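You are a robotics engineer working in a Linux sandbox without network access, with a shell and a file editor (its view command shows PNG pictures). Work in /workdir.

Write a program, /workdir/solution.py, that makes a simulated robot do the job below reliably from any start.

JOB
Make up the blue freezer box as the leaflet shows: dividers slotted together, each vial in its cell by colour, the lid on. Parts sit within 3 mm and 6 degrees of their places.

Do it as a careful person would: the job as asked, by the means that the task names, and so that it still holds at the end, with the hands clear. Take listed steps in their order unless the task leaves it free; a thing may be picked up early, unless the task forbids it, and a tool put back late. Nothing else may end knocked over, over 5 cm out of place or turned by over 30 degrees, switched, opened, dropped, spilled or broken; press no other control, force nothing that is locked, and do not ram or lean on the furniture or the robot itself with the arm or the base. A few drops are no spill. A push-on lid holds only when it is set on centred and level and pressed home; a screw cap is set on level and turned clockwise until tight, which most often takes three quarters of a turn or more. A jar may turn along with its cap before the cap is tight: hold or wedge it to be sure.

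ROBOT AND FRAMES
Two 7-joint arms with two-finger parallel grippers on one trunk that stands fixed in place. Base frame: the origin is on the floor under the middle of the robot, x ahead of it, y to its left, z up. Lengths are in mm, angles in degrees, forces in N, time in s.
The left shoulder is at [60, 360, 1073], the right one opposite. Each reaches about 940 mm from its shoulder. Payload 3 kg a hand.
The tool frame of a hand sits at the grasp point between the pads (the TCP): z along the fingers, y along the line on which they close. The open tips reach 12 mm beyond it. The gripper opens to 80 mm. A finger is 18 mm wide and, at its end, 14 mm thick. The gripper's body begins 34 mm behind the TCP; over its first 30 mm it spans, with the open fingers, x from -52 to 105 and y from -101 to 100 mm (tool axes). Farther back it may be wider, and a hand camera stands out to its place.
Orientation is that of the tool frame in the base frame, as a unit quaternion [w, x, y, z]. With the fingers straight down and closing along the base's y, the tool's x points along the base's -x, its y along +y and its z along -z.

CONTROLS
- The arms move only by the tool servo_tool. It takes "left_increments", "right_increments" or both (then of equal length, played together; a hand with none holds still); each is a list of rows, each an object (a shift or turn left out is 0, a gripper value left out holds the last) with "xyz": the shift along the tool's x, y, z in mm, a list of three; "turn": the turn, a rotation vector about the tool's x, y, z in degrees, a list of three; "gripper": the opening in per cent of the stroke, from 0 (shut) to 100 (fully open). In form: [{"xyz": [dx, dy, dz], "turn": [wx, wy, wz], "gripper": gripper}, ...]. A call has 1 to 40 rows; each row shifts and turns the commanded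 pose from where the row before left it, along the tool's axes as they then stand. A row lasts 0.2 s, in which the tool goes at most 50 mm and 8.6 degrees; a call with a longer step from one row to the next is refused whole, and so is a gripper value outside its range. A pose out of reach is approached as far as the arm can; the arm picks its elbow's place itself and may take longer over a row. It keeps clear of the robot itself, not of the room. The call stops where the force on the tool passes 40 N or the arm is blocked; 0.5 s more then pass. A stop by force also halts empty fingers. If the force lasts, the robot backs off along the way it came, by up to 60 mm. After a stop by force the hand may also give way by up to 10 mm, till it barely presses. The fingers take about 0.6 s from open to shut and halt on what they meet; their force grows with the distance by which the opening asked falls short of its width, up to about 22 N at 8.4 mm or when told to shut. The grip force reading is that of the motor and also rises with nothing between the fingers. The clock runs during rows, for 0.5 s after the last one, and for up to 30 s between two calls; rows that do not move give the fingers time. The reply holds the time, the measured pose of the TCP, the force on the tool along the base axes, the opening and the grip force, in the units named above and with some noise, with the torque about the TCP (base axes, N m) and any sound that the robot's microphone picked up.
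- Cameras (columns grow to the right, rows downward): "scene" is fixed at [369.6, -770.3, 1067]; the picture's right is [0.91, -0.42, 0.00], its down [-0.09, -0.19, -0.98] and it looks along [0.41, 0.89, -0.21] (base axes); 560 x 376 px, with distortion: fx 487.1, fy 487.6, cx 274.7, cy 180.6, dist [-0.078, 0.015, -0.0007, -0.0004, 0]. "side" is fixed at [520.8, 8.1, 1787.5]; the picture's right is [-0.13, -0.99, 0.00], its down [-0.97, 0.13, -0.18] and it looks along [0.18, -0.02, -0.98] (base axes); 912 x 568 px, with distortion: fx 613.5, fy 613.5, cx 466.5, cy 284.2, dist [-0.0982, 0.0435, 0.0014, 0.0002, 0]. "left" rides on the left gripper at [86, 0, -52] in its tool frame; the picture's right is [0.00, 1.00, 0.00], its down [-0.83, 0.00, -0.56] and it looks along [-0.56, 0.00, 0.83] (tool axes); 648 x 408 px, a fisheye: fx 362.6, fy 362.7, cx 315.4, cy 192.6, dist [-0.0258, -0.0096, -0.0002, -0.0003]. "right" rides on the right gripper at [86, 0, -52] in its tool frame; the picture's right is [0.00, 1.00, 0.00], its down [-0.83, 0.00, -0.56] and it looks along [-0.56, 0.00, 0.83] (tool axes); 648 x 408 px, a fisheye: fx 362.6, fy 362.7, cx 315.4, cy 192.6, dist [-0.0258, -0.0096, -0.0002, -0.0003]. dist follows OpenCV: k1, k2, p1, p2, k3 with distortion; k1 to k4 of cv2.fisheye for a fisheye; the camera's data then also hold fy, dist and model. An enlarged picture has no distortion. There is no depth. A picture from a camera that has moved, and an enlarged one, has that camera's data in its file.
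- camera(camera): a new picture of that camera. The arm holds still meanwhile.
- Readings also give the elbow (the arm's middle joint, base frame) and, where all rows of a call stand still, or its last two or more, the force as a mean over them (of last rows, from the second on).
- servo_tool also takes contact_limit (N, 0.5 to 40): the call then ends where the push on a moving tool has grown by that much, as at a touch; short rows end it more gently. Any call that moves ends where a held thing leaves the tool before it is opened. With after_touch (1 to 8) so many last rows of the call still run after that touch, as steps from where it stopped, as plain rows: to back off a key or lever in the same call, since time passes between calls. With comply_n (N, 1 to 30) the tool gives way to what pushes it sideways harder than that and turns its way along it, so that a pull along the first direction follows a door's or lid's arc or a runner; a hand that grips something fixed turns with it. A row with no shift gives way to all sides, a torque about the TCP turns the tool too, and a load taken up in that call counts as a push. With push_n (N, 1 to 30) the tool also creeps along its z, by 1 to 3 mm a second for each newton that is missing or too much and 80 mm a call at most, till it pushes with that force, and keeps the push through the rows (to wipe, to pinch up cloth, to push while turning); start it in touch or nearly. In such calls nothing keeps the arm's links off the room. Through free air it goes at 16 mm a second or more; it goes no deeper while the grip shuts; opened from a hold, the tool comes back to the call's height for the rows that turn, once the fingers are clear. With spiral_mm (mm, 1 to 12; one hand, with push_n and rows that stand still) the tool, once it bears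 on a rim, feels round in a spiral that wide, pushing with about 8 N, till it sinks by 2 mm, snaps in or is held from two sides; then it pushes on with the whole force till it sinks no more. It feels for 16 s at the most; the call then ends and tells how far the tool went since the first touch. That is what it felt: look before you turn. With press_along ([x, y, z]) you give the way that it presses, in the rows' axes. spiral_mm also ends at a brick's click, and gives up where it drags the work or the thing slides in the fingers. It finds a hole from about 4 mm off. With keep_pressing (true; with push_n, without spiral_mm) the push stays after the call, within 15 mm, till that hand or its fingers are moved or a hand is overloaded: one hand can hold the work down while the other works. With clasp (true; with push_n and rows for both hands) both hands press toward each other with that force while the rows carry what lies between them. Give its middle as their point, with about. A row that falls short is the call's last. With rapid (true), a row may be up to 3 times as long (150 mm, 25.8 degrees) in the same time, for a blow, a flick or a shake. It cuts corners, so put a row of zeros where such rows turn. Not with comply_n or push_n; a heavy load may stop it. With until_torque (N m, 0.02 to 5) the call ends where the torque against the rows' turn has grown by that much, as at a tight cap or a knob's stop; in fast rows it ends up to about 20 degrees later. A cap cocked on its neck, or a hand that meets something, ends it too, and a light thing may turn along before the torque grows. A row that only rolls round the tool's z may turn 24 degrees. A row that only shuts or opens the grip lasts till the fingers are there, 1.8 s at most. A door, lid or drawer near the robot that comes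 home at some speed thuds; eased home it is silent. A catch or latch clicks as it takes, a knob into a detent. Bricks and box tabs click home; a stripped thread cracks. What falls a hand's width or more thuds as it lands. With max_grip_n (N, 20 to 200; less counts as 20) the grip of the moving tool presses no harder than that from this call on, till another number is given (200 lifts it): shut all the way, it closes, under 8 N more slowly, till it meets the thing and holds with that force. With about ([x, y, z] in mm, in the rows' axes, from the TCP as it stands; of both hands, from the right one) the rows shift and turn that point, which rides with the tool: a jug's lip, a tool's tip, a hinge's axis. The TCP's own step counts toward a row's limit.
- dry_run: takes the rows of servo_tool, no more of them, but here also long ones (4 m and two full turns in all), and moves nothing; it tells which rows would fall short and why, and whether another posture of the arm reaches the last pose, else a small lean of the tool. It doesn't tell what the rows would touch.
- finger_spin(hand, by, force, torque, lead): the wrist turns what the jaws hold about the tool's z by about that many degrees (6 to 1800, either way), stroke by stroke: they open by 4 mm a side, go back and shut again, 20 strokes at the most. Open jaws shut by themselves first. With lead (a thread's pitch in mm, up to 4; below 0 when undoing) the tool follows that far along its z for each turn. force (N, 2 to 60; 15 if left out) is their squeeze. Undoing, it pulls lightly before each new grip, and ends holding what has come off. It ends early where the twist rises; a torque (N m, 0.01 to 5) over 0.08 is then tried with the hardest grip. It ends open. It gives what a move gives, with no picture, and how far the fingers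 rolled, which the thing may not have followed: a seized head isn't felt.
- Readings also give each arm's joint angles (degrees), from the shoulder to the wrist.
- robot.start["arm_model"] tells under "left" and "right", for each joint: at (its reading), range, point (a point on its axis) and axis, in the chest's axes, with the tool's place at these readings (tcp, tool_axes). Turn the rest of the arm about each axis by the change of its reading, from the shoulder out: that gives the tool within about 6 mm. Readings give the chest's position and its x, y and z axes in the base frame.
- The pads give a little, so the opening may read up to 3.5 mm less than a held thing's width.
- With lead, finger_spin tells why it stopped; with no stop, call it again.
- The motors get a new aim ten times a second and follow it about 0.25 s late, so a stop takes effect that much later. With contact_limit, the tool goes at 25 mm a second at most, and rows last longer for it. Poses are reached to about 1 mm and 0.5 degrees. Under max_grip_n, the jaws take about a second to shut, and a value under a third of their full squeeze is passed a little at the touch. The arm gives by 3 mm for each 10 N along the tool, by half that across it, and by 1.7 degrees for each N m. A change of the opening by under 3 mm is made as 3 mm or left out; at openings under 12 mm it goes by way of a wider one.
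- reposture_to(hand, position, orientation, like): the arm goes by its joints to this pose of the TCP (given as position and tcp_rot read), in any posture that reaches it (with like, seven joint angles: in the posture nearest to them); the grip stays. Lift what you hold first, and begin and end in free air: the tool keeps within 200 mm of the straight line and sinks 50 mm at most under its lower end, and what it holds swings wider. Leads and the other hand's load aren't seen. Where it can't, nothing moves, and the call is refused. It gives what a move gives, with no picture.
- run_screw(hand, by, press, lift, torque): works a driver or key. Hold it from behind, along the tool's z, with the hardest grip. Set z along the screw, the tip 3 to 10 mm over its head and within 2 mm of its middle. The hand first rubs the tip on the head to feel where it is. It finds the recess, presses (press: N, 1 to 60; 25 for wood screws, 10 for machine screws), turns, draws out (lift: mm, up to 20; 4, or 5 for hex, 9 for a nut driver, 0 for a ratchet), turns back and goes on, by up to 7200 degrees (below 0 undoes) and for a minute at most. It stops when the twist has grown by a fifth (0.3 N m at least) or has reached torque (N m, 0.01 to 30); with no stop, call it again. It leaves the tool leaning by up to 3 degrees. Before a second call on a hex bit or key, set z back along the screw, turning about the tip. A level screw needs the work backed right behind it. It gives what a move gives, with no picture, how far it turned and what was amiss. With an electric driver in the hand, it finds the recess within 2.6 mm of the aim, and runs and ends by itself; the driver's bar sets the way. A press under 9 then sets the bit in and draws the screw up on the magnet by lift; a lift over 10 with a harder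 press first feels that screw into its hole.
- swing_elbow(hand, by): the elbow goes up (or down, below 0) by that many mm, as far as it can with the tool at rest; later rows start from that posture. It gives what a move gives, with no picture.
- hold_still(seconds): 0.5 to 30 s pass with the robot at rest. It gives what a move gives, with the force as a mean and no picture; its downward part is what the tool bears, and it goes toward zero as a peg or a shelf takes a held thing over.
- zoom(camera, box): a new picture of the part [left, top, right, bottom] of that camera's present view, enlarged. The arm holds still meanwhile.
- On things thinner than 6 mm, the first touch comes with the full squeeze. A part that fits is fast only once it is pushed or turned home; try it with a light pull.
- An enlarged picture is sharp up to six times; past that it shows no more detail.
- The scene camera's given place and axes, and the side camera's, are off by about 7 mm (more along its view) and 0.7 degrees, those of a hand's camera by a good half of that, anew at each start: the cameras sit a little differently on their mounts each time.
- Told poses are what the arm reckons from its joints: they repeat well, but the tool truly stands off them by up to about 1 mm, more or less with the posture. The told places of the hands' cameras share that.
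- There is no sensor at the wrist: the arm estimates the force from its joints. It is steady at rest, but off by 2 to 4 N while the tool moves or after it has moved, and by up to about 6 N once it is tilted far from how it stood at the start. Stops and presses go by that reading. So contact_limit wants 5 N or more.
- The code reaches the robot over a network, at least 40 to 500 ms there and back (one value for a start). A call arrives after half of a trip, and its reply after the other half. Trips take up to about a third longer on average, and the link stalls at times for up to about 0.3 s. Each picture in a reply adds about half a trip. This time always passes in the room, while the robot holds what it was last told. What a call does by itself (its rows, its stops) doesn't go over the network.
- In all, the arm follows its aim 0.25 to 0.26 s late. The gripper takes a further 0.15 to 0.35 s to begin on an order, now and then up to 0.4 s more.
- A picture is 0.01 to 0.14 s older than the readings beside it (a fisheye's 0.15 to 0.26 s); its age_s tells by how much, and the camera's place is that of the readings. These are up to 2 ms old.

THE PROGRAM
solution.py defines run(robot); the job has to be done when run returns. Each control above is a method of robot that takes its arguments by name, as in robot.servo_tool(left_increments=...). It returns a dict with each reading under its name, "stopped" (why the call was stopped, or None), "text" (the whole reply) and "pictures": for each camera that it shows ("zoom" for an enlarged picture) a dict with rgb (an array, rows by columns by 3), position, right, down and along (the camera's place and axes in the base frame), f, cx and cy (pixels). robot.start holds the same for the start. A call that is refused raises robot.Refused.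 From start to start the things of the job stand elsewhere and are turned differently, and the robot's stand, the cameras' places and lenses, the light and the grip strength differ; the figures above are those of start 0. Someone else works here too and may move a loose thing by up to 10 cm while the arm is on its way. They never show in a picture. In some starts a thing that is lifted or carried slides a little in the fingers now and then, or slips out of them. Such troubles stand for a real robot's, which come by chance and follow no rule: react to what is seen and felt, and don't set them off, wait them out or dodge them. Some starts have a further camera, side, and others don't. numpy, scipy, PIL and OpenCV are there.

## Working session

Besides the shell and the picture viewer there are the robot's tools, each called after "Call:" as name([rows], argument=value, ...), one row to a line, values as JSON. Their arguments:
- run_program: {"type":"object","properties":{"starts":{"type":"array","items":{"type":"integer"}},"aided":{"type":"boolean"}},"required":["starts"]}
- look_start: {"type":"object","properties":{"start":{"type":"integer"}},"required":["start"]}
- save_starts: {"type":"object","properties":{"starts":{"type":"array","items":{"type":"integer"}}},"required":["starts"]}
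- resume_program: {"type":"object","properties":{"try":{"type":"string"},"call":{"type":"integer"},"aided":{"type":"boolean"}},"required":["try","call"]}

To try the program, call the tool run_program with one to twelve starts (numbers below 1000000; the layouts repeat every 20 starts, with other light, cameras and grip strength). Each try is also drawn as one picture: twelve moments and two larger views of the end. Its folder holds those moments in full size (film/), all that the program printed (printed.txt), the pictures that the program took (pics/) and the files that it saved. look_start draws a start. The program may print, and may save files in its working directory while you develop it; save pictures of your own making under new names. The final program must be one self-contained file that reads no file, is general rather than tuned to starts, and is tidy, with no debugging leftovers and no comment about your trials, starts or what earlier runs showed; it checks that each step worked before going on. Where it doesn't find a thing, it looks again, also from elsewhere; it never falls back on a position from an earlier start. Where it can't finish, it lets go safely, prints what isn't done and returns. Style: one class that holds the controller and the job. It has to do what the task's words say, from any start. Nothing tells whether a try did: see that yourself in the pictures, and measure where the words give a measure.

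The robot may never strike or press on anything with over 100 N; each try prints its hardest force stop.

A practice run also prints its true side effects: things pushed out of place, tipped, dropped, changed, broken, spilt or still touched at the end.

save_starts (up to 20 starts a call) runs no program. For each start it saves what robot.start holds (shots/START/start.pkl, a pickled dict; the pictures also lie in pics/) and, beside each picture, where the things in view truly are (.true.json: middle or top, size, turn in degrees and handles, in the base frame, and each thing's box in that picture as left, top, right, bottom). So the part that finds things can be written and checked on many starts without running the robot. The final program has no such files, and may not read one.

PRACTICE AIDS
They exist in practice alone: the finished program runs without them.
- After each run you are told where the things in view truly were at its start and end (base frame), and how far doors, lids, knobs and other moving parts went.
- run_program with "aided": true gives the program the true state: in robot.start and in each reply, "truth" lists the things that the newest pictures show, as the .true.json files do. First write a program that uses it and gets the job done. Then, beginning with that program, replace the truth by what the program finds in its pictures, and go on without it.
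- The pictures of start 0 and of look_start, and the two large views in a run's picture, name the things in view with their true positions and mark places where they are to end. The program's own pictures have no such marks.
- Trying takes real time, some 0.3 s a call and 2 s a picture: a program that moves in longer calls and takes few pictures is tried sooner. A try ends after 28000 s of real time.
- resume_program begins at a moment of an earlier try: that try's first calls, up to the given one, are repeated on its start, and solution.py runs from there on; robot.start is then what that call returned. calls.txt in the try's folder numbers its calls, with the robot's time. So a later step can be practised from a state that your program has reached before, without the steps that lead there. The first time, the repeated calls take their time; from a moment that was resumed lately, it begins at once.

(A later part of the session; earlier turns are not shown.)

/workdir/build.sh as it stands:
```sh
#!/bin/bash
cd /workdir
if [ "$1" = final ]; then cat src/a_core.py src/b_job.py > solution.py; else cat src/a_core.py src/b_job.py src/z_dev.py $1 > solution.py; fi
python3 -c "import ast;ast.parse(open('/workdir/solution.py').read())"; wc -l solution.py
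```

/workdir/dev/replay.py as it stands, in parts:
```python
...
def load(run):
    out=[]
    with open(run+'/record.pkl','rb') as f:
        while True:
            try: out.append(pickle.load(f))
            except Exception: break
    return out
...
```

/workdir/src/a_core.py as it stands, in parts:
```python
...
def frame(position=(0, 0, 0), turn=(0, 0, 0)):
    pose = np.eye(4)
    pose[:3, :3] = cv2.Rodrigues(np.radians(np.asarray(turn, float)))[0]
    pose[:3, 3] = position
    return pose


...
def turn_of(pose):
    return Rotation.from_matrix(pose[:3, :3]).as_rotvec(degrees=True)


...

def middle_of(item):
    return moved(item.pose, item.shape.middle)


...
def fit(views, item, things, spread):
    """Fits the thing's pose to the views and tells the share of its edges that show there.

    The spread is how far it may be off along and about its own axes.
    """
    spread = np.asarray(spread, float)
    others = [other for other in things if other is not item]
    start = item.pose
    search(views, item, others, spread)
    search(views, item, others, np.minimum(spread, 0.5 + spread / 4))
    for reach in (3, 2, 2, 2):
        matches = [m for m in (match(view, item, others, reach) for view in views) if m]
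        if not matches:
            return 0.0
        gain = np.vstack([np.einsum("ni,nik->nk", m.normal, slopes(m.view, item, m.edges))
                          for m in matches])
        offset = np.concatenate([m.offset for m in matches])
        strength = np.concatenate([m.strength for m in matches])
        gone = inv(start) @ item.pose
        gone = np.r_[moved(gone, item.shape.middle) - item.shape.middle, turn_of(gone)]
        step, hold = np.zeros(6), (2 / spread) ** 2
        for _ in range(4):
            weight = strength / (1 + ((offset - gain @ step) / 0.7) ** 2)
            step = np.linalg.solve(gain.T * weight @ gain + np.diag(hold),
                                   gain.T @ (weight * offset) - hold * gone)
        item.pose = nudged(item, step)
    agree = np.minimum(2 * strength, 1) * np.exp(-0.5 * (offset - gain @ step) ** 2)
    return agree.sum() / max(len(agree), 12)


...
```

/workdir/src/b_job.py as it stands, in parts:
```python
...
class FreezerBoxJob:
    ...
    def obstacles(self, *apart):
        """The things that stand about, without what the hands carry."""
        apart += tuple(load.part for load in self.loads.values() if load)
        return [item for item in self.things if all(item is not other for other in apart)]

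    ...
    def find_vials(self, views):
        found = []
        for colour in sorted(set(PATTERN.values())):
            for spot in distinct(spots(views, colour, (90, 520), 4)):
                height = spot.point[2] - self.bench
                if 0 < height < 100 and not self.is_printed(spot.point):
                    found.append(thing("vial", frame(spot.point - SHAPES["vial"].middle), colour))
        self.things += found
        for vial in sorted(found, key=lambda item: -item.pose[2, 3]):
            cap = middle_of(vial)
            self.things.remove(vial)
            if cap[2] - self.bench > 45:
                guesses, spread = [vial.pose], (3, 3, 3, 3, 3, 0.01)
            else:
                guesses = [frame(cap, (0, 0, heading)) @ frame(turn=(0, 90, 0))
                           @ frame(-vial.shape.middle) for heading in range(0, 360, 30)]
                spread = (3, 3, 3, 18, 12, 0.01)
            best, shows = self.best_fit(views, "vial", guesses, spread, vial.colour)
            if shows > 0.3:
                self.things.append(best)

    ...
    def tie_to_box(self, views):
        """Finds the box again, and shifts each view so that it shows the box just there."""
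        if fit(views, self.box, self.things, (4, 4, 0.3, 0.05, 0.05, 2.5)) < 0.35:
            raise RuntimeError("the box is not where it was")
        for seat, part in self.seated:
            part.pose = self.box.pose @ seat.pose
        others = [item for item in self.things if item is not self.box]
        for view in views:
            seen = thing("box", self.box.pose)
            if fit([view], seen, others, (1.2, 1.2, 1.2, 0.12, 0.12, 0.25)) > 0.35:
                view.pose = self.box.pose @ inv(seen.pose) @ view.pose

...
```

```bash
cd /workdir; python3 - <<'E'
p='src/a_core.py'; s=open(p).read()
s=s.replace('''def middle_of(''','''def without(items, *apart):
    return [item for item in items if all(item is not other for other in apart)]


def middle_of(''')
s=s.replace("others = [other for other in things if other is not item]","others = without(things, item)")
open(p,'w').write(s)
p='src/b_job.py'; s=open(p).read()
s=s.replace("self.things.remove(vial)","self.things = without(self.things, vial)")
s=s.replace('''        apart += tuple(load.part for load in self.loads.values() if load)
        return [item for item in self.things if all(item is not other for other in apart)]''','''        return without(self.things, *apart, *(load.part for load in self.loads.values() if load))''')
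s=s.replace("others = [item for item in self.things if item is not self.box]","others = without(self.things, self.box)")
open(p,'w').write(s)
E
time FULL=1 COLS=4 python3 dev/replay.py 008 0 300 'leaflet|vial board|lid$'
```

```text
   [1] t=1.5 repos left [471.6, 202.9, 1072.2] w 80.1 F [2.1, 0.7, -0.7]  
   [2] t=3.0 repos right [471.8, -142.5, 1072.2] w 80.1 F [-0.5, 0.5, -0.5]  
   [5] fit <genexpr>  box n=2 q=0.62 at [620.66  44.2  751.87] yaw -90.4 lean 0.2 d [ 7.73  1.89 -7.51] [ 0.14 -0.17  0.21]
   [5] fit <genexpr>  leaflet n=2 q=0.73 at [867.62  35.99 866.78] yaw -82.3 lean 62.1 d [-6.61  5.42 -4.21] [-0.94  1.91 -0.11]
   [5] fit <genexpr>  leaflet n=2 q=0.27 at [741.95 337.97 868.49] yaw -98.0 lean 62.6 d [-0.4  -4.85 19.7 ] [-0.4  -0.76  0.89]
   [6] t=9.1 repos left [649.2, 155.9, 927.4] w 80.1 F [0.1, 0.6, 1.6]  
   [8] fit calibrate  box n=1 q=0.90 at [616.53  49.14 761.71] yaw -90.2 lean 0.0 d [-4.79 -4.06  9.87] [-0.14  0.17  0.23]
   [9] t=12.7 repos right [429.7, -413.8, 1061.9] w 80.1 F [-2.0, 0.2, 0.0]  
   [10] t=14.9 repos left [610.4, 31.8, 966.9] w 80.1 F [0.2, 2.1, -1.7]  
   [12] fit calibrate  box n=1 q=0.88 at [615.51  49.45 760.45] yaw -90.2 lean 0.3 d [-0.19 -1.17 -1.27] [ 0.21  0.18 -0.02]
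   [13] t=18.9 repos left [554.2, 138.3, 927.3] w 80.1 F [-0.7, 1.8, 0.7]  
   [15] fit calibrate  box n=1 q=0.92 at [616.56  50.41 759.66] yaw -90.2 lean 0.1 d [ 1.09 -0.45 -0.54] [-0.09  0.01 -0.07]
   [16] t=23.5 repos left [637.6, 43.0, 966.5] w 80.1 F [0.9, -0.9, -0.2]  
   [18] fit calibrate  box n=1 q=0.90 at [617.25  50.6  760.28] yaw -90.2 lean 0.3 d [ 0.03 -0.12  0.38] [-0.23  0.12 -0.03]
   [19] t=27.5 repos left [626.7, 60.2, 966.7] w 80.1 F [0.1, 0.0, 1.7]  
   [21] fit calibrate  box n=1 q=0.92 at [617.49  50.5  759.7 ] yaw -90.2 lean 0.1 d [ 0.09 -0.02 -0.28] [ 0.08  0.12 -0.03]
   [22] t=31.4 repos left [540.5, -38.5, 927.5] w 80.1 F [0.4, 1.1, -1.3]  
   [24] fit calibrate  box n=1 q=0.90 at [617.71  51.01 759.78] yaw -90.1 lean 0.3 d [-0.41  0.41 -0.21] [-0.29  0.18  0.11]
   [25] t=36.7 repos left [429.4, 414.2, 1061.9] w 80.1 F [1.3, -0.4, 0.9]  
   [26] t=39.8 repos right [659.4, -56.5, 934.7] w 80.1 F [-0.2, -0.1, -0.4]  
   [28] fit calibrate  box n=1 q=0.75 at [614.07  55.49 766.06] yaw -89.9 lean 0.5 d [-4.78 -3.19  5.94] [-0.36  0.3   0.15]
   [29] t=43.6 repos right [605.1, 62.3, 974.5] w 80.1 F [-1.6, 0.0, -1.3]  
   [31] fit calibrate  box n=1 q=0.81 at [612.42  52.42 760.19] yaw -90.1 lean 0.4 d [ 1.75 -2.4  -5.1 ] [-0.01 -0.37 -0.24]
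   [32] t=47.4 repos right [591.9, 4.0, 967.7] w 80.1 F [-1.2, -0.1, -0.7]  
   [34] fit calibrate  box n=1 q=0.73 at [618.16  50.19 761.49] yaw -90.1 lean 0.5 d [-1.16 -0.18 -0.32] [-0.43  0.3   0.11]
   [35] t=51.7 repos right [504.9, 27.6, 934.9] w 80.1 F [-1.7, -0.1, -0.6]  
   [37] fit calibrate  box n=1 q=0.80 at [619.11  49.55 761.22] yaw -90.2 lean 0.4 d [ 0.2  -0.03 -0.07] [-0.29  0.21  0.07]
   [38] t=55.5 repos right [625.1, 35.8, 974.6] w 80.1 F [-0.5, 0.2, -0.6]  
   [40] fit calibrate  box n=1 q=0.86 at [618.96  49.56 760.94] yaw -90.2 lean 0.3 d [-0.06 -0.14 -0.3 ] [-0.25 -0.15 -0.02]
   [41] t=59.2 repos right [527.6, 122.4, 935.6] w 80.1 F [-1.0, -0.5, -0.2]  
   [43] fit calibrate  box n=1 q=0.86 at [619.3   49.56 761.09] yaw -90.2 lean 0.2 d [ 0.05  0.25 -0.28] [-0.2   0.01 -0.1 ]
   [43] fit survey  leaflet n=2 q=0.70 at [869.5   31.07 871.55] yaw -83.7 lean 61.3 d [5.04 4.86 1.2 ] [-0.77 -1.9   0.55]
   [43] fit <genexpr>  divider board n=2 q=0.62 at [581.38 285.19 740.55] yaw -85.1 lean 0.0 d [ 0.   -1.76 -0.78] [ 0.01  0.03 -0.39]
   [43] fit <genexpr>  vial board n=2 q=0.62 at [ 603.15 -154.58  740.52] yaw -95.7 lean 0.1 d [ 1.07  0.4  -0.81] [-0.02 -0.05 -0.12]
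   [44] t=62.9 servo left [429.7, 414.0, 1061.9] w 80.1 F [0.3, 0.5, 0.0]  
   [45] t=66.5 repos right [430.0, -413.9, 1071.0] w 80.1 F [-1.2, -1.6, -0.5]  
   [46] t=68.6 repos left [575.3, 299.9, 992.2] w 80.1 F [-0.2, 1.2, -0.6]  
   [49] t=72.1 repos left [516.6, 294.8, 983.4] w 80.1 F [0.1, 1.1, -0.1]  
   [52] t=76.4 repos left [514.8, 199.7, 964.7] w 80.1 F [0.0, 2.6, 0.0]  
   [54] fit find_dividers  divider board n=3 q=0.74 at [582.82 285.33 740.17] yaw -85.0 lean 0.1 d [-0.02  1.43 -0.38] [0.1  0.01 0.04]
   [54] fit find_dividers  divider board n=3 q=0.75 at [582.85 285.31 740.13] yaw -85.0 lean 0.2 d [ 0.03  0.02 -0.04] [0.06 0.01 0.01]
   [54] fit find_dividers  long divider n=3 q=0.85 at [615.59 287.94 750.17] yaw -85.1 lean 0.6 d [ 0.22  0.63 -0.05] [ 0.5  -0.03 -0.03]
   [54] fit find_dividers  long divider n=3 q=0.84 at [653.76 291.32 750.14] yaw -85.0 lean 0.8 d [ 0.17  0.86 -0.15] [ 0.66 -0.01 -0.01]
   [54] fit find_dividers  short divider n=3 q=0.80 at [536.98 235.52 750.11] yaw -85.0 lean 0.1 d [0.64 0.06 0.05] [-0.05 -0.01  0.05]
   [54] fit find_dividers  short divider n=3 q=0.85 at [529.04 325.83 750.16] yaw -84.9 lean 0.0 d [-0.01  0.    0.05] [-0.11  0.    0.13]
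   [54] fit find_dividers  short divider n=3 q=0.80 at [577.23 239.08 750.15] yaw -85.0 lean 0.4 d [0.59 0.28 0.02] [0.3  0.   0.01]
   [54] fit find_dividers  short divider n=3 q=0.84 at [569.27 329.33 750.21] yaw -84.9 lean 0.3 d [-0.    0.23  0.03] [0.18 0.01 0.17]
   [55] t=79.9 servo right [430.1, -413.9, 1071.0] w 80.1 F [-2.2, -0.2, -1.2]  
   [56] t=82.6 repos right [547.1, -277.1, 997.9] w 80.1 F [-1.0, 0.0, -0.5]  
   [59] t=86.3 repos right [549.1, -169.9, 1031.4] w 80.1 F [-1.7, -0.3, -1.1]  
   [62] t=89.3 repos right [489.6, -181.7, 1019.6] w 80.1 F [-1.1, 1.8, -0.3]  
   [65] t=92.9 repos right [545.0, -136.0, 1031.0] w 80.1 F [0.4, -0.4, -0.3]  
   [67] fit find_vials_and_lid  vial board n=4 q=0.67 at [ 607.36 -155.15  740.32] yaw -95.4 lean 0.0 d [ 0.15  4.24 -0.19] [0.02 0.04 0.31]
   [67] fit <genexpr> red vial n=4 q=0.66 at [ 580.64 -152.66  751.27] yaw 0.0 lean 0.6 d [ 0.2  -0.25 -1.  ] [-0.16 -0.58 -0.  ]
   [67] fit <genexpr> yellow vial n=4 q=0.75 at [ 544.88 -128.4   750.79] yaw 0.0 lean 1.2 d [ 0.1   0.17 -1.39] [-0.24 -1.15 -0.  ]
   [67] fit <genexpr> purple vial n=4 q=0.75 at [ 540.97 -168.6   751.25] yaw 0.0 lean 1.0 d [ 0.03  0.16 -0.86] [-0.17 -0.97  0.  ]
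   [67] fit <genexpr> green vial n=4 q=0.63 at [ 536.85 -208.63  751.84] yaw -0.0 lean 0.8 d [-0.01 -0.   -0.14] [ 0.27 -0.8  -0.  ]
   [67] fit <genexpr> red vial n=4 q=0.66 at [548.08 -87.58 750.76] yaw -0.0 lean 0.7 d [ 0.08 -0.22 -0.82] [ 0.62 -0.25 -0.  ]
   [67] fit <genexpr> purple vial n=4 q=0.74 at [ 584.28 -111.47  750.97] yaw -0.0 lean 0.8 d [ 0.08  0.05 -0.5 ] [ 0.75 -0.34  0.  ]
   [67] fit <genexpr> yellow vial n=4 q=0.76 at [ 496.16 -188.25  741.26] yaw -0.0 lean 2.1 d [ 0.08  0.21 -0.77] [ 1.05 -1.81 -0.  ]
   [67] fit <genexpr>  lid n=4 q=0.67 at [ 660.59 -159.72  749.97] yaw 84.4 lean 0.5 d [-0.01  0.65 -0.61] [-0.29 -0.42 -0.07]

real	0m6.757s
user	0m12.289s
sys	0m0.204s
```

View /tmp/m.png

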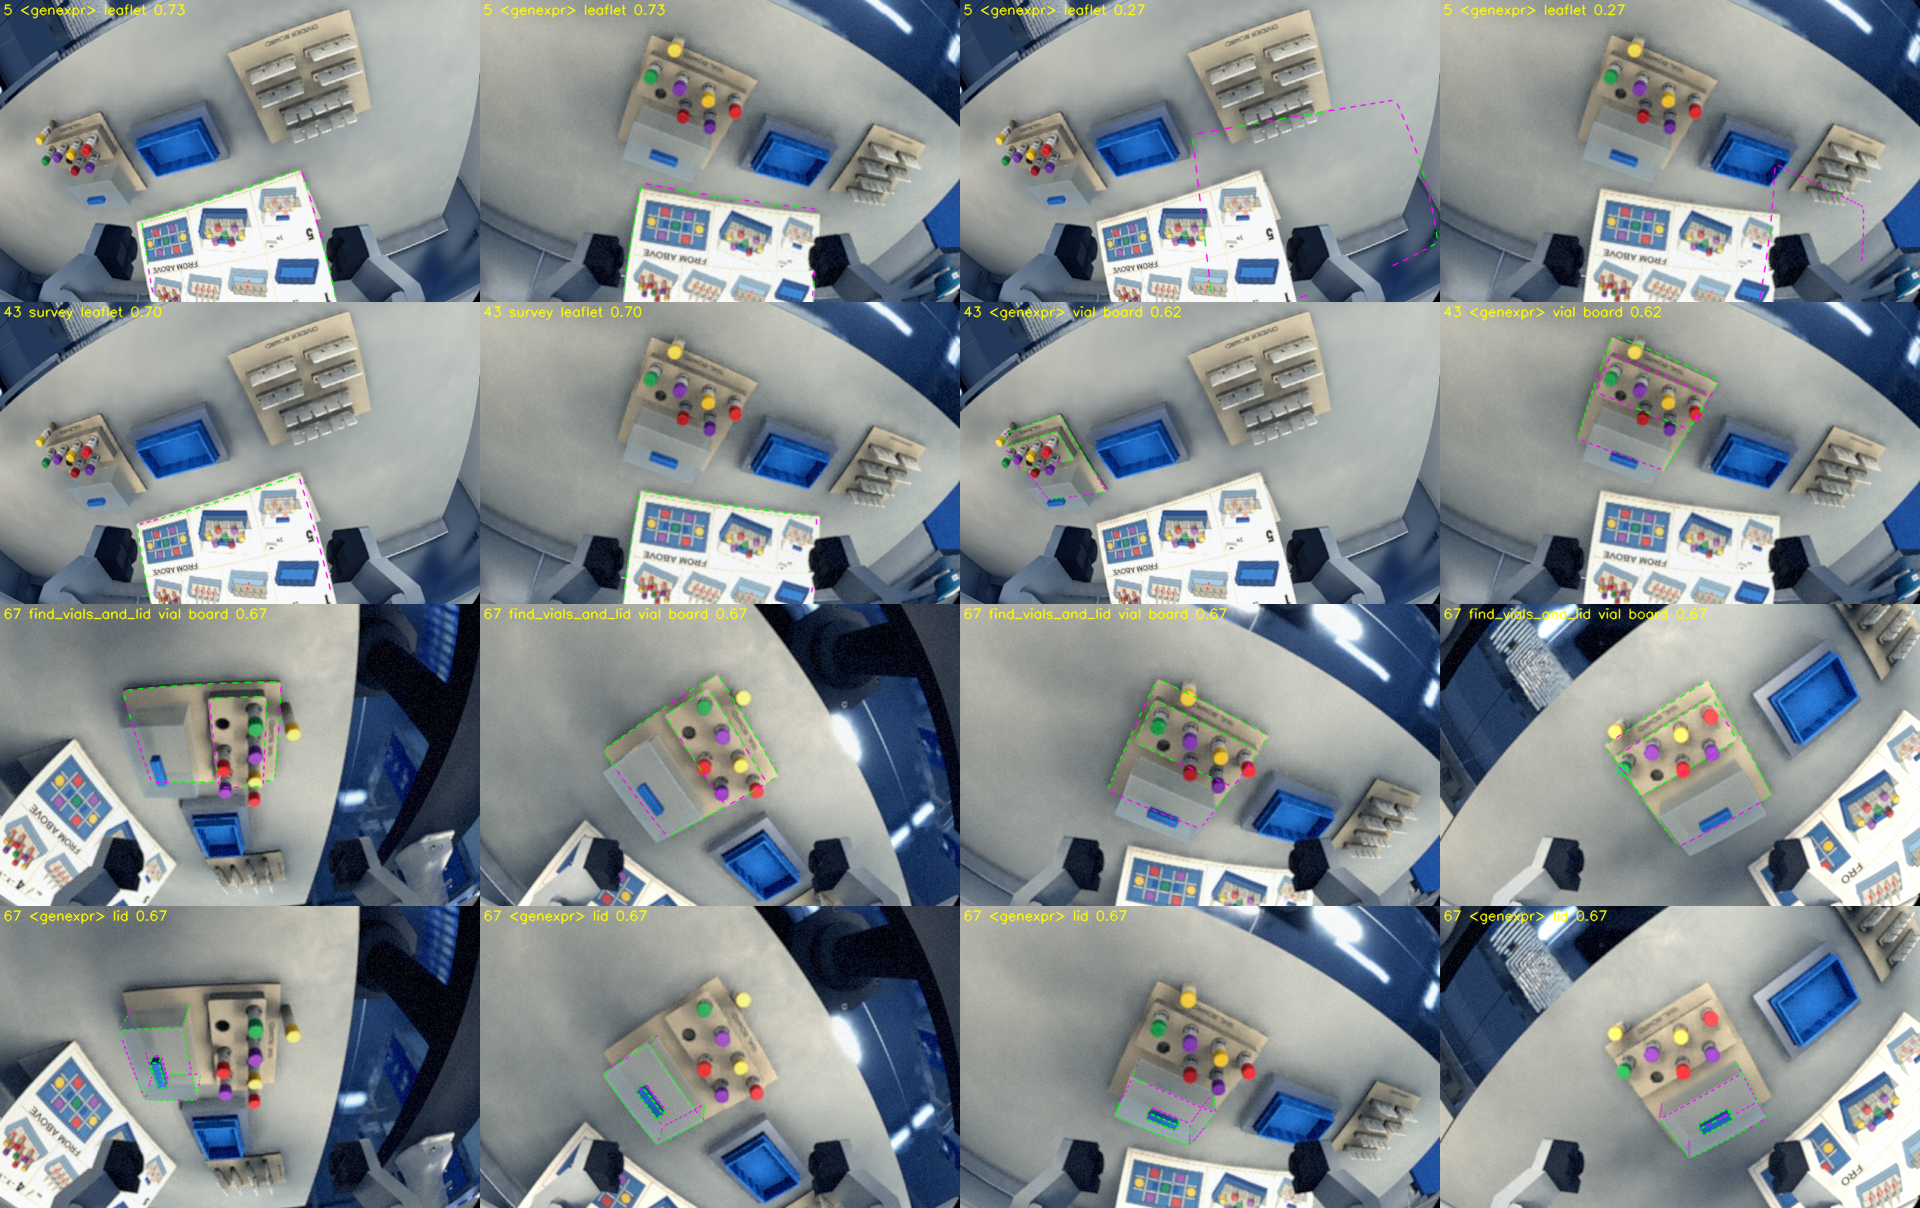

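```bash
cd /workdir; ./build.sh
```

```text
1340 solution.py
```

Call:
run_program(starts=[1], aided=true)

```text
start 1: the program ran to its end; ended at 145 s after 104 calls; force stops 0; side effects: none; picture: runs/009_start1/film.png
truly, at the start (base frame, mm): long divider middle [616.0, 288.0, 770.0], turned -85.0 degrees; long divider middle [654.0, 291.0, 770.0], turned -85.0 degrees; short divider middle [530.0, 325.0, 770.0], turned -85.0 degrees; short divider middle [538.0, 236.0, 770.0], turned -85.0 degrees; short divider middle [570.0, 329.0, 770.0], turned -85.0 degrees; short divider middle [578.0, 239.0, 770.0], turned -85.0 degrees; red vial middle [546.0, -88.0, 781.0], turned -95.0 degrees; yellow vial middle [543.0, -128.0, 781.0], turned -95.0 degrees; purple vial middle [539.0, -167.0, 781.0], turned -95.0 degrees; green vial middle [535.0, -207.0, 781.0], turned -95.0 degrees; purple vial middle [582.0, -111.0, 781.0], turned -95.0 degrees; red vial middle [579.0, -151.0, 781.0], turned -95.0 degrees; yellow vial middle [494.0, -188.0, 771.0], turned 150.0 degrees; box lid middle [658.0, -158.0, 783.0], turned -95.0 degrees; vial board middle [607.0, -154.0, 755.0], turned -95.0 degrees; divider board middle [584.0, 285.0, 751.0], turned -85.0 degrees
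truly, at the end (base frame, mm): long divider middle [630.0, 51.0, 782.0], turned -90.0 degrees; long divider middle [654.0, 291.0, 770.0], turned -85.0 degrees; short divider middle [530.0, 325.0, 770.0], turned -85.0 degrees; short divider middle [538.0, 236.0, 770.0], turned -85.0 degrees; short divider middle [570.0, 329.0, 770.0], turned -85.0 degrees; short divider middle [578.0, 239.0, 770.0], turned -85.0 degrees; red vial middle [546.0, -88.0, 781.0], turned -95.0 degrees; yellow vial middle [543.0, -128.0, 781.0], turned -95.0 degrees; purple vial middle [539.0, -167.0, 781.0], turned -95.0 degrees; green vial middle [535.0, -207.0, 781.0], turned -95.0 degrees; purple vial middle [582.0, -111.0, 781.0], turned -95.0 degrees; red vial middle [579.0, -151.0, 781.0], turned -95.0 degrees; yellow vial middle [494.0, -188.0, 771.0], turned 150.0 degrees; box lid middle [658.0, -158.0, 783.0], turned -95.0 degrees; freezer box middle [619.0, 51.0, 775.0], turned -90.0 degrees; chill block middle [618.0, 50.0, 754.0], turned -90.0 degrees
2 ] yaw -90.2 lean 0.0 d [-0.08  1.91 -0.01] [-0.03 -0.01 -0.01]
   [87] fit measure_load  long divider n=2 q=0.75 at [631.36  49.86 814.24] yaw -89.7 lean 0.5 d [ 0.22  0.3  -0.96] [0.31 0.35 0.32]
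   [88] t=126.7 servo left [628.1, 49.5, 856.2] w 1.8 F [0.5, 0.8, -0.2]  
   [89] t=127.7 servo left [628.5, 50.2, 857.3] w 1.8 F [-0.2, 1.5, -0.5]  
   [90] t=128.6 servo left [627.7, 49.3, 855.9] w 1.8 F [0.3, 1.2, 0.1]  
   [91] t=129.8 servo left [629.5, 50.1, 839.5] w 1.8 F [-0.5, 1.2, 0.4]  
   [92] t=130.7 servo left [628.3, 49.5, 838.4] w 1.8 F [0.0, 1.4, 0.5]  
   [93] t=131.6 servo left [628.3, 49.7, 839.2] w 1.8 F [-0.2, 1.3, 0.5]  
   [96] fit tie_to_box  box n=2 q=0.60 at [617.7   49.64 761.29] yaw -90.2 lean 0.0 d [-0.15  0.07  0.09] [ 0.  0. -0.]
   [96] fit tie_to_box  box n=1 q=0.82 at [617.74  51.31 761.4 ] yaw -90.1 lean 0.0 d [-1.67  0.04  0.11] [ 0.   -0.    0.03]
   [96] fit tie_to_box  box n=1 q=0.81 at [619.38  49.44 761.54] yaw -90.2 lean 0.0 d [0.2  1.69 0.25] [-0.01  0.   -0.05]
   [96] fit measure_load  long divider n=2 q=0.71 at [628.    48.8  799.57] yaw -90.4 lean 1.0 d [0.37 0.11 1.33] [-0.6  -0.52 -0.28]
   [97] t=134.8 servo left [628.5, 50.1, 837.7] w 1.8 F [-0.3, 0.8, 0.2]  
   [98] t=138.5 servo left [629.3, 50.2, 802.5] w 1.8 F [0.1, 0.6, 3.9] {'contact_limit': 8} 
   [99] t=140.0 servo left [628.9, 50.2, 801.0] w 12.2 F [-1.3, 0.5, 2.5]  
   [100] t=141.5 servo left [629.9, 50.6, 825.3] w 12.6 F [0.6, 1.0, -0.6]  
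   [101] t=142.6 servo left [628.6, 49.8, 854.9] w 12.6 F [-0.1, 2.0, -1.0]  
   [104] fit tie_to_box  box n=2 q=0.63 at [618.23  50.39 761.07] yaw -90.1 lean 0.0 d [-0.75  0.53 -0.22] [0.   0.   0.02]
   [104] fit tie_to_box  box n=1 q=0.86 at [618.28  51.88 761.08] yaw -90.1 lean 0.0 d [-1.51  0.05  0.01] [-0.   -0.02  0.04]
   [104] fit tie_to_box  box n=1 q=0.82 at [620.    50.29 761.23] yaw -90.1 lean 0.0 d [0.1  1.8  0.16] [-0.05  0.01  0.  ]
   [104] fit check_seat  long divider n=2 q=0.74 at [629.37  49.92 763.7 ] yaw -90.0 lean 0.5 d [-0.34  0.67  2.41] [-0.47 -0.05  0.12]
long divider: shows 0.74, off by [-0.3  0.4  2.4] [-0.5 -0.   0.1]
Traceback (most recent call last):
  File "solution.py", line 1337, in run
    job.run()
    ~~~~~~~^^
  File "solution.py", line 1271, in run
    self.fill(seat)
    ~~~~~~~~~^^^^^^
  File "solution.py", line 1261, in fill
    raise RuntimeError(f"no way to bring a {seat.kind} to its seat")
RuntimeError: no way to bring a long divider to its seat
real time 151 cpu 10
```

```bash
cd /workdir; COLS=4 python3 dev/replay.py 009 68 300 'pick|measure|check'; grep -c . runs/009*/printed.txt
```

```text
   [68] t=96.2 servo left [514.6, 199.8, 965.2] w 11.9 F [0.1, 1.3, -0.3]  
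   [69] t=100.7 repos left [615.3, 287.9, 940.8] w 11.9 F [0.6, 0.8, -0.6]  
   [70] t=102.2 servo left [615.0, 287.9, 862.3] w 11.9 F [-0.3, 1.6, -0.1]  
   [72] fit pick  long divider n=1 q=0.76 at [616.28 288.05 750.23] yaw -85.2 lean 0.5 d [0.06 0.62 0.  ] [ 0.21 -0.01 -0.1 ]
   [73] t=105.1 servo left [616.5, 288.0, 809.9] w 11.9 F [-0.4, 1.1, 1.1]  
   [74] t=107.2 servo left [616.2, 287.6, 790.4] w 11.9 F [-0.3, 1.7, 1.0] {'contact_limit': 10} 
   [75] t=108.7 servo left [616.1, 287.6, 790.5] w 1.8 F [-1.0, 1.4, 0.7]  
   [76] t=110.6 servo left [615.8, 287.7, 819.9] w 1.8 F [0.3, 1.5, -1.0]  
   [77] t=112.1 servo left [615.3, 287.5, 941.7] w 1.8 F [1.2, 1.6, -1.0]  
   [78] t=114.4 repos left [631.0, 50.4, 941.2] w 1.8 F [0.2, 1.2, 0.1]  
   [79] t=116.7 servo left [629.3, 49.3, 855.2] w 1.8 F [0.7, 1.1, -0.9]  
   [80] t=117.8 servo right [544.2, -136.2, 1031.7] w 80.1 F [0.8, 0.3, 0.3]  
   [81] t=120.7 repos right [506.9, -83.6, 979.5] w 80.1 F [0.6, 0.0, -0.8]  
   [82] t=121.6 servo left [630.2, 48.9, 855.4] w 1.8 F [0.7, 0.7, -1.0]  
   [83] t=122.5 servo left [631.0, 50.0, 855.2] w 1.8 F [0.9, 0.8, -0.7]  
   [84] t=123.4 servo left [630.9, 49.9, 855.2] w 1.8 F [0.9, 0.8, -0.7]  
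   [87] fit tie_to_box  box n=2 q=0.57 at [617.62  49.49 761.2 ] yaw -90.2 lean 0.0 d [ 0.18 -1.51 -0.16] [ 0.   -0.   -0.11]
   [87] fit tie_to_box  box n=1 q=0.79 at [617.67  51.26 761.02] yaw -90.1 lean 0.0 d [-1.79  0.04 -0.19] [ 0.   -0.02  0.03]
   [87] fit tie_to_box  box n=1 q=0.77 at [619.51  49.56 761.2 ] yaw -90.2 lean 0.0 d [-0.08  1.91 -0.01] [-0.03 -0.01 -0.01]
   [87] fit measure_load  long divider n=2 q=0.75 at [631.36  49.86 814.24] yaw -89.7 lean 0.5 d [ 0.22  0.3  -0.96] [0.31 0.35 0.32]
   [88] t=126.7 servo left [628.1, 49.5, 856.2] w 1.8 F [0.5, 0.8, -0.2]  
   [89] t=127.7 servo left [628.5, 50.2, 857.3] w 1.8 F [-0.2, 1.5, -0.5]  
   [90] t=128.6 servo left [627.7, 49.3, 855.9] w 1.8 F [0.3, 1.2, 0.1]  
   [91] t=129.8 servo left [629.5, 50.1, 839.5] w 1.8 F [-0.5, 1.2, 0.4]  
   [92] t=130.7 servo left [628.3, 49.5, 838.4] w 1.8 F [0.0, 1.4, 0.5]  
   [93] t=131.6 servo left [628.3, 49.7, 839.2] w 1.8 F [-0.2, 1.3, 0.5]  
   [96] fit tie_to_box  box n=2 q=0.60 at [617.7   49.64 761.29] yaw -90.2 lean 0.0 d [-0.15  0.07  0.09] [ 0.  0. -0.]
   [96] fit tie_to_box  box n=1 q=0.82 at [617.74  51.31 761.4 ] yaw -90.1 lean 0.0 d [-1.67  0.04  0.11] [ 0.   -0.    0.03]
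   [96] fit tie_to_box  box n=1 q=0.81 at [619.38  49.44 761.54] yaw -90.2 lean 0.0 d [0.2  1.69 0.25] [-0.01  0.   -0.05]
   [96] fit measure_load  long divider n=2 q=0.71 at [628.    48.8  799.57] yaw -90.4 lean 1.0 d [0.37 0.11 1.33] [-0.6  -0.52 -0.28]
   [97] t=134.8 servo left [628.5, 50.1, 837.7] w 1.8 F [-0.3, 0.8, 0.2]  
   [98] t=138.5 servo left [629.3, 50.2, 802.5] w 1.8 F [0.1, 0.6, 3.9] {'contact_limit': 8} 
   [99] t=140.0 servo left [628.9, 50.2, 801.0] w 12.2 F [-1.3, 0.5, 2.5]  
   [100] t=141.5 servo left [629.9, 50.6, 825.3] w 12.6 F [0.6, 1.0, -0.6]  
   [101] t=142.6 servo left [628.6, 49.8, 854.9] w 12.6 F [-0.1, 2.0, -1.0]  
   [104] fit tie_to_box  box n=2 q=0.63 at [618.23  50.39 761.07] yaw -90.1 lean 0.0 d [-0.75  0.53 -0.22] [0.   0.   0.02]
   [104] fit tie_to_box  box n=1 q=0.86 at [618.28  51.88 761.08] yaw -90.1 lean 0.0 d [-1.51  0.05  0.01] [-0.   -0.02  0.04]
   [104] fit tie_to_box  box n=1 q=0.82 at [620.    50.29 761.23] yaw -90.1 lean 0.0 d [0.1  1.8  0.16] [-0.05  0.01  0.  ]
   [104] fit check_seat  long divider n=2 q=0.74 at [629.37  49.92 763.7 ] yaw -90.0 lean 0.5 d [-0.34  0.67  2.41] [-0.47 -0.05  0.12]
long divider: shows 0.74, off by [-0.3  0.4  2.4] [-0.5 -0.   0.1]
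Traceback (most recent call last):
  File "/workdir/solution.py", line 1337, in run
    job.run()
    ~~~~~~~^^
  File "/workdir/solution.py", line 1271, in run
    self.fill(seat)
    ~~~~~~~~~^^^^^^
  File "/workdir/solution.py", line 1261, in fill
    raise RuntimeError(f"no way to bring a {seat.kind} to its seat")
RuntimeError: no way to bring a long divider to its seat
real time 10 cpu 18

112
```

View /tmp/m.png

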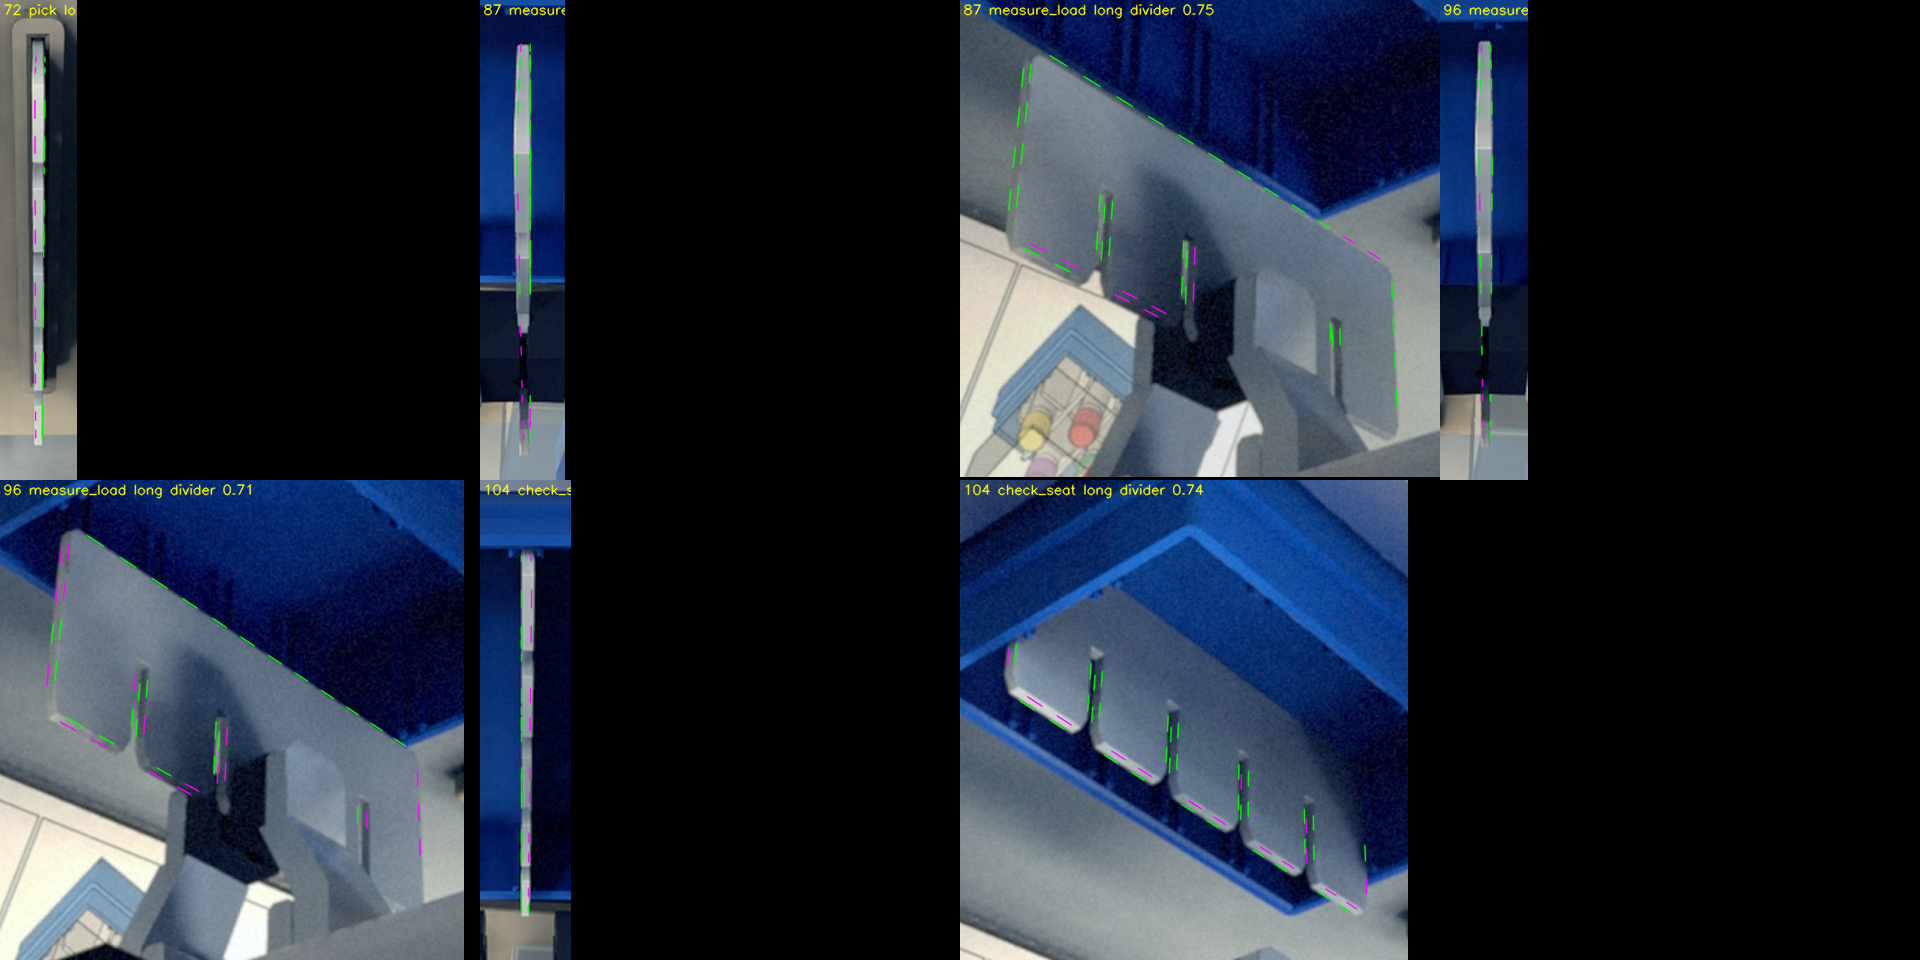

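```bash
cd /workdir/dev; cat > t8.py <<'E'
from dv import *
from replay import load
rec=load(glob.glob('/workdir/runs/'+sys.argv[1]+'*')[0])
def P(p,q): return frame(p,Rotation.from_quat([q[1],q[2],q[3],q[0]]).as_rotvec(degrees=True))
h=sys.argv[2]; cmd=None; prev=None
for i,(n,a,r) in enumerate(rec):
    if h+'_position' not in r: continue
    m=P(r[h+'_position'],r[h+'_tcp_rot'])
    if n=='reposture_to' and a['hand']==h: cmd=P(a['position'],a['orientation']); loc=cmd
    elif n=='servo_tool' and h+'_increments' in a and cmd is not None:
        loc=prev
        for row in a[h+'_increments']:
            st=frame(row.get('xyz',(0,0,0)),row.get('turn',(0,0,0))); cmd=cmd@st; loc=loc@st
    else: loc=None
    if cmd is not None and i>=int(sys.argv[3]) and i<=int(sys.argv[4]):
        print(i,n[:5],r['time'],m[:3,3],'vs cumulated',m[:3,3]-cmd[:3,3],turn_of(m@inv(cmd)),'| vs resynced' if loc is not None else '',*((m[:3,3]-loc[:3,3],turn_of(m@inv(loc))) if loc is not None else ()))
    prev=m
E
python3 t8.py 009 left 64 104
```

```text
65 repos 91.6 [514.7 199.9 965.2] vs cumulated [0.01 0.12 0.02] [-0.03  0.3  -0.  ] 
66 hold_ 92.8 [514.7 199.8 965.2] vs cumulated [0.01 0.02 0.02] [-0.03  0.3  -0.  ] 
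68 servo 96.2 [514.6 199.8 965.2] vs cumulated [-0.09  0.02  0.02] [-0.03  0.3  -0.  ] | vs resynced [-0.1  0.   0. ] [ 0. -0.  0.]
69 repos 100.7 [615.3 287.9 940.8] vs cumulated [-0.06 -0.11 -0.56] [ 0.27  0.14 -0.14] | vs resynced [-0.06 -0.11 -0.56] [ 0.27  0.14 -0.14]
70 servo 102.2 [615.  287.9 862.3] vs cumulated [-0.6   0.15  0.37] [-0.1   0.08 -0.11] | vs resynced [-0.36 -0.11  0.94] [-0.37 -0.05  0.03]
71 hold_ 103.5 [615.  287.9 862.3] vs cumulated [-0.6   0.15  0.37] [-0.1   0.08 -0.11] 
73 servo 105.1 [616.5 288.  809.9] vs cumulated [-0.12  0.07  0.04] [-0.07  0.01  0.02] | vs resynced [ 0.56  0.   -0.33] [ 0.03 -0.07  0.13]
74 servo 107.2 [616.2 287.6 790.4] vs cumulated [ 0.13 -0.35  0.21] [-0.03 -0.06  0.14] | vs resynced [ 0.26 -0.4   0.17] [ 0.03 -0.07  0.13]
75 servo 108.7 [616.1 287.6 790.5] vs cumulated [ 0.03 -0.35  0.31] [0.05 0.02 0.15] | vs resynced [-0.1  0.   0.1] [0.08 0.08 0.  ]
76 servo 110.6 [615.8 287.7 819.9] vs cumulated [-0.25 -0.28 -0.29] [-0.03 -0.06  0.14] | vs resynced [-0.3  0.1 -0.6] [-0.08 -0.08 -0.  ]
77 servo 112.1 [615.3 287.5 941.7] vs cumulated [-0.89 -0.41  0.05] [0.05 0.02 0.15] | vs resynced [-0.5  -0.2   0.34] [0.08 0.08 0.  ]
78 repos 114.4 [631.   50.4 941.2] vs cumulated [ 0.62  0.74 -0.16] [-0.08 -0.08  0.05] | vs resynced [ 0.62  0.74 -0.16] [-0.08 -0.08  0.05]
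79 servo 116.7 [629.3  49.3 855.2] vs cumulated [-0.33  0.26 -0.33] [-0.08 -0.08  0.11] | vs resynced [-1.08 -0.36 -0.16] [ 0.   -0.    0.05]
80 servo 117.8 [629.3  49.4 855.3] vs cumulated [-0.33  0.36 -0.23] [-0.08 -0.08  0.11] 
81 repos 120.7 [629.3  49.4 855.2] vs cumulated [-0.33  0.36 -0.33] [-0.08 -0.08  0.11] 
82 servo 121.6 [630.2  48.9 855.4] vs cumulated [-0.51 -0.39 -0.29] [-0.08 -0.08  0.16] | vs resynced [-0.18 -0.76  0.04] [ 0.   -0.    0.05]
83 servo 122.5 [631.   50.  855.2] vs cumulated [ 0.11 -0.05 -0.46] [-0.08 -0.08  0.21] | vs resynced [ 0.62  0.34 -0.16] [ 0.   -0.    0.05]
84 servo 123.4 [630.9  49.9 855.2] vs cumulated [ 0.63  0.19 -0.62] [-0.08 -0.08  0.27] | vs resynced [ 0.52  0.24 -0.16] [ 0.   -0.    0.05]
85 hold_ 124.6 [630.9  49.9 855.2] vs cumulated [ 0.63  0.19 -0.62] [-0.08 -0.08  0.27] 
88 servo 126.7 [628.1  49.5 856.2] vs cumulated [ 0.1  -0.07 -0.59] [-0.14 -0.15  0.26] | vs resynced [-0.53 -0.25  0.03] [-0.05 -0.07 -0.01]
89 servo 127.7 [628.5  50.2 857.3] vs cumulated [-0.03  0.39  0.54] [-0.11  0.03  0.25] | vs resynced [-0.13  0.45  1.13] [ 0.03  0.18 -0.01]
90 servo 128.6 [627.7  49.3 855.9] vs cumulated [-0.97 -0.06  0.28] [-0.16 -0.04  0.25] | vs resynced [-0.93 -0.45 -0.27] [-0.05 -0.07 -0.01]
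91 servo 129.8 [629.5  50.1 839.5] vs cumulated [-0.09  0.25  0.61] [-0.22 -0.1   0.24] | vs resynced [0.87 0.35 0.33] [-0.05 -0.07 -0.01]
92 servo 130.7 [628.3  49.5 838.4] vs cumulated [-0.42  0.   -0.16] [-0.27 -0.17  0.24] | vs resynced [-0.33 -0.25 -0.77] [-0.05 -0.07 -0.01]
93 servo 131.6 [628.3  49.7 839.2] vs cumulated [-0.76 -0.04 -0.12] [-0.16  0.09  0.23] | vs resynced [-0.33 -0.05  0.03] [ 0.11  0.26 -0.01]
94 hold_ 132.8 [628.2  49.6 839.2] vs cumulated [-0.86 -0.14 -0.12] [-0.08  0.17  0.23] 
97 servo 134.8 [628.5  50.1 837.7] vs cumulated [-0.85 -0.21 -0.35] [-0.09 -0.02 -0.21] | vs resynced [ 0.01 -0.07 -0.22] [-0.01 -0.19 -0.44]
98 servo 138.5 [629.3  50.2 802.5] vs cumulated [-0.03 -0.24  1.23] [-0.1  -0.21 -0.01] | vs resynced [0.81 0.03 1.58] [-0.01 -0.19  0.21]
99 servo 140.0 [628.9  50.2 801. ] vs cumulated [-0.43 -0.24 -0.27] [-0.1  -0.21 -0.01] | vs resynced [-0.4  0.  -1.5] [0. 0. 0.]
100 servo 141.5 [629.9  50.6 825.3] vs cumulated [ 0.48  0.2  -0.97] [-0.1  -0.21 -0.01] | vs resynced [ 1.   0.4 -0.7] [0. 0. 0.]
101 servo 142.6 [628.6  49.8 854.9] vs cumulated [ 0.49 -0.12 -1.  ] [-0.04  0.01  0.2 ] | vs resynced [ 0.11 -0.37 -0.02] [0.07 0.22 0.21]
102 hold_ 143.8 [628.7  49.7 854.8] vs cumulated [ 0.59 -0.22 -1.1 ] [-0.04  0.01  0.2 ] 
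```

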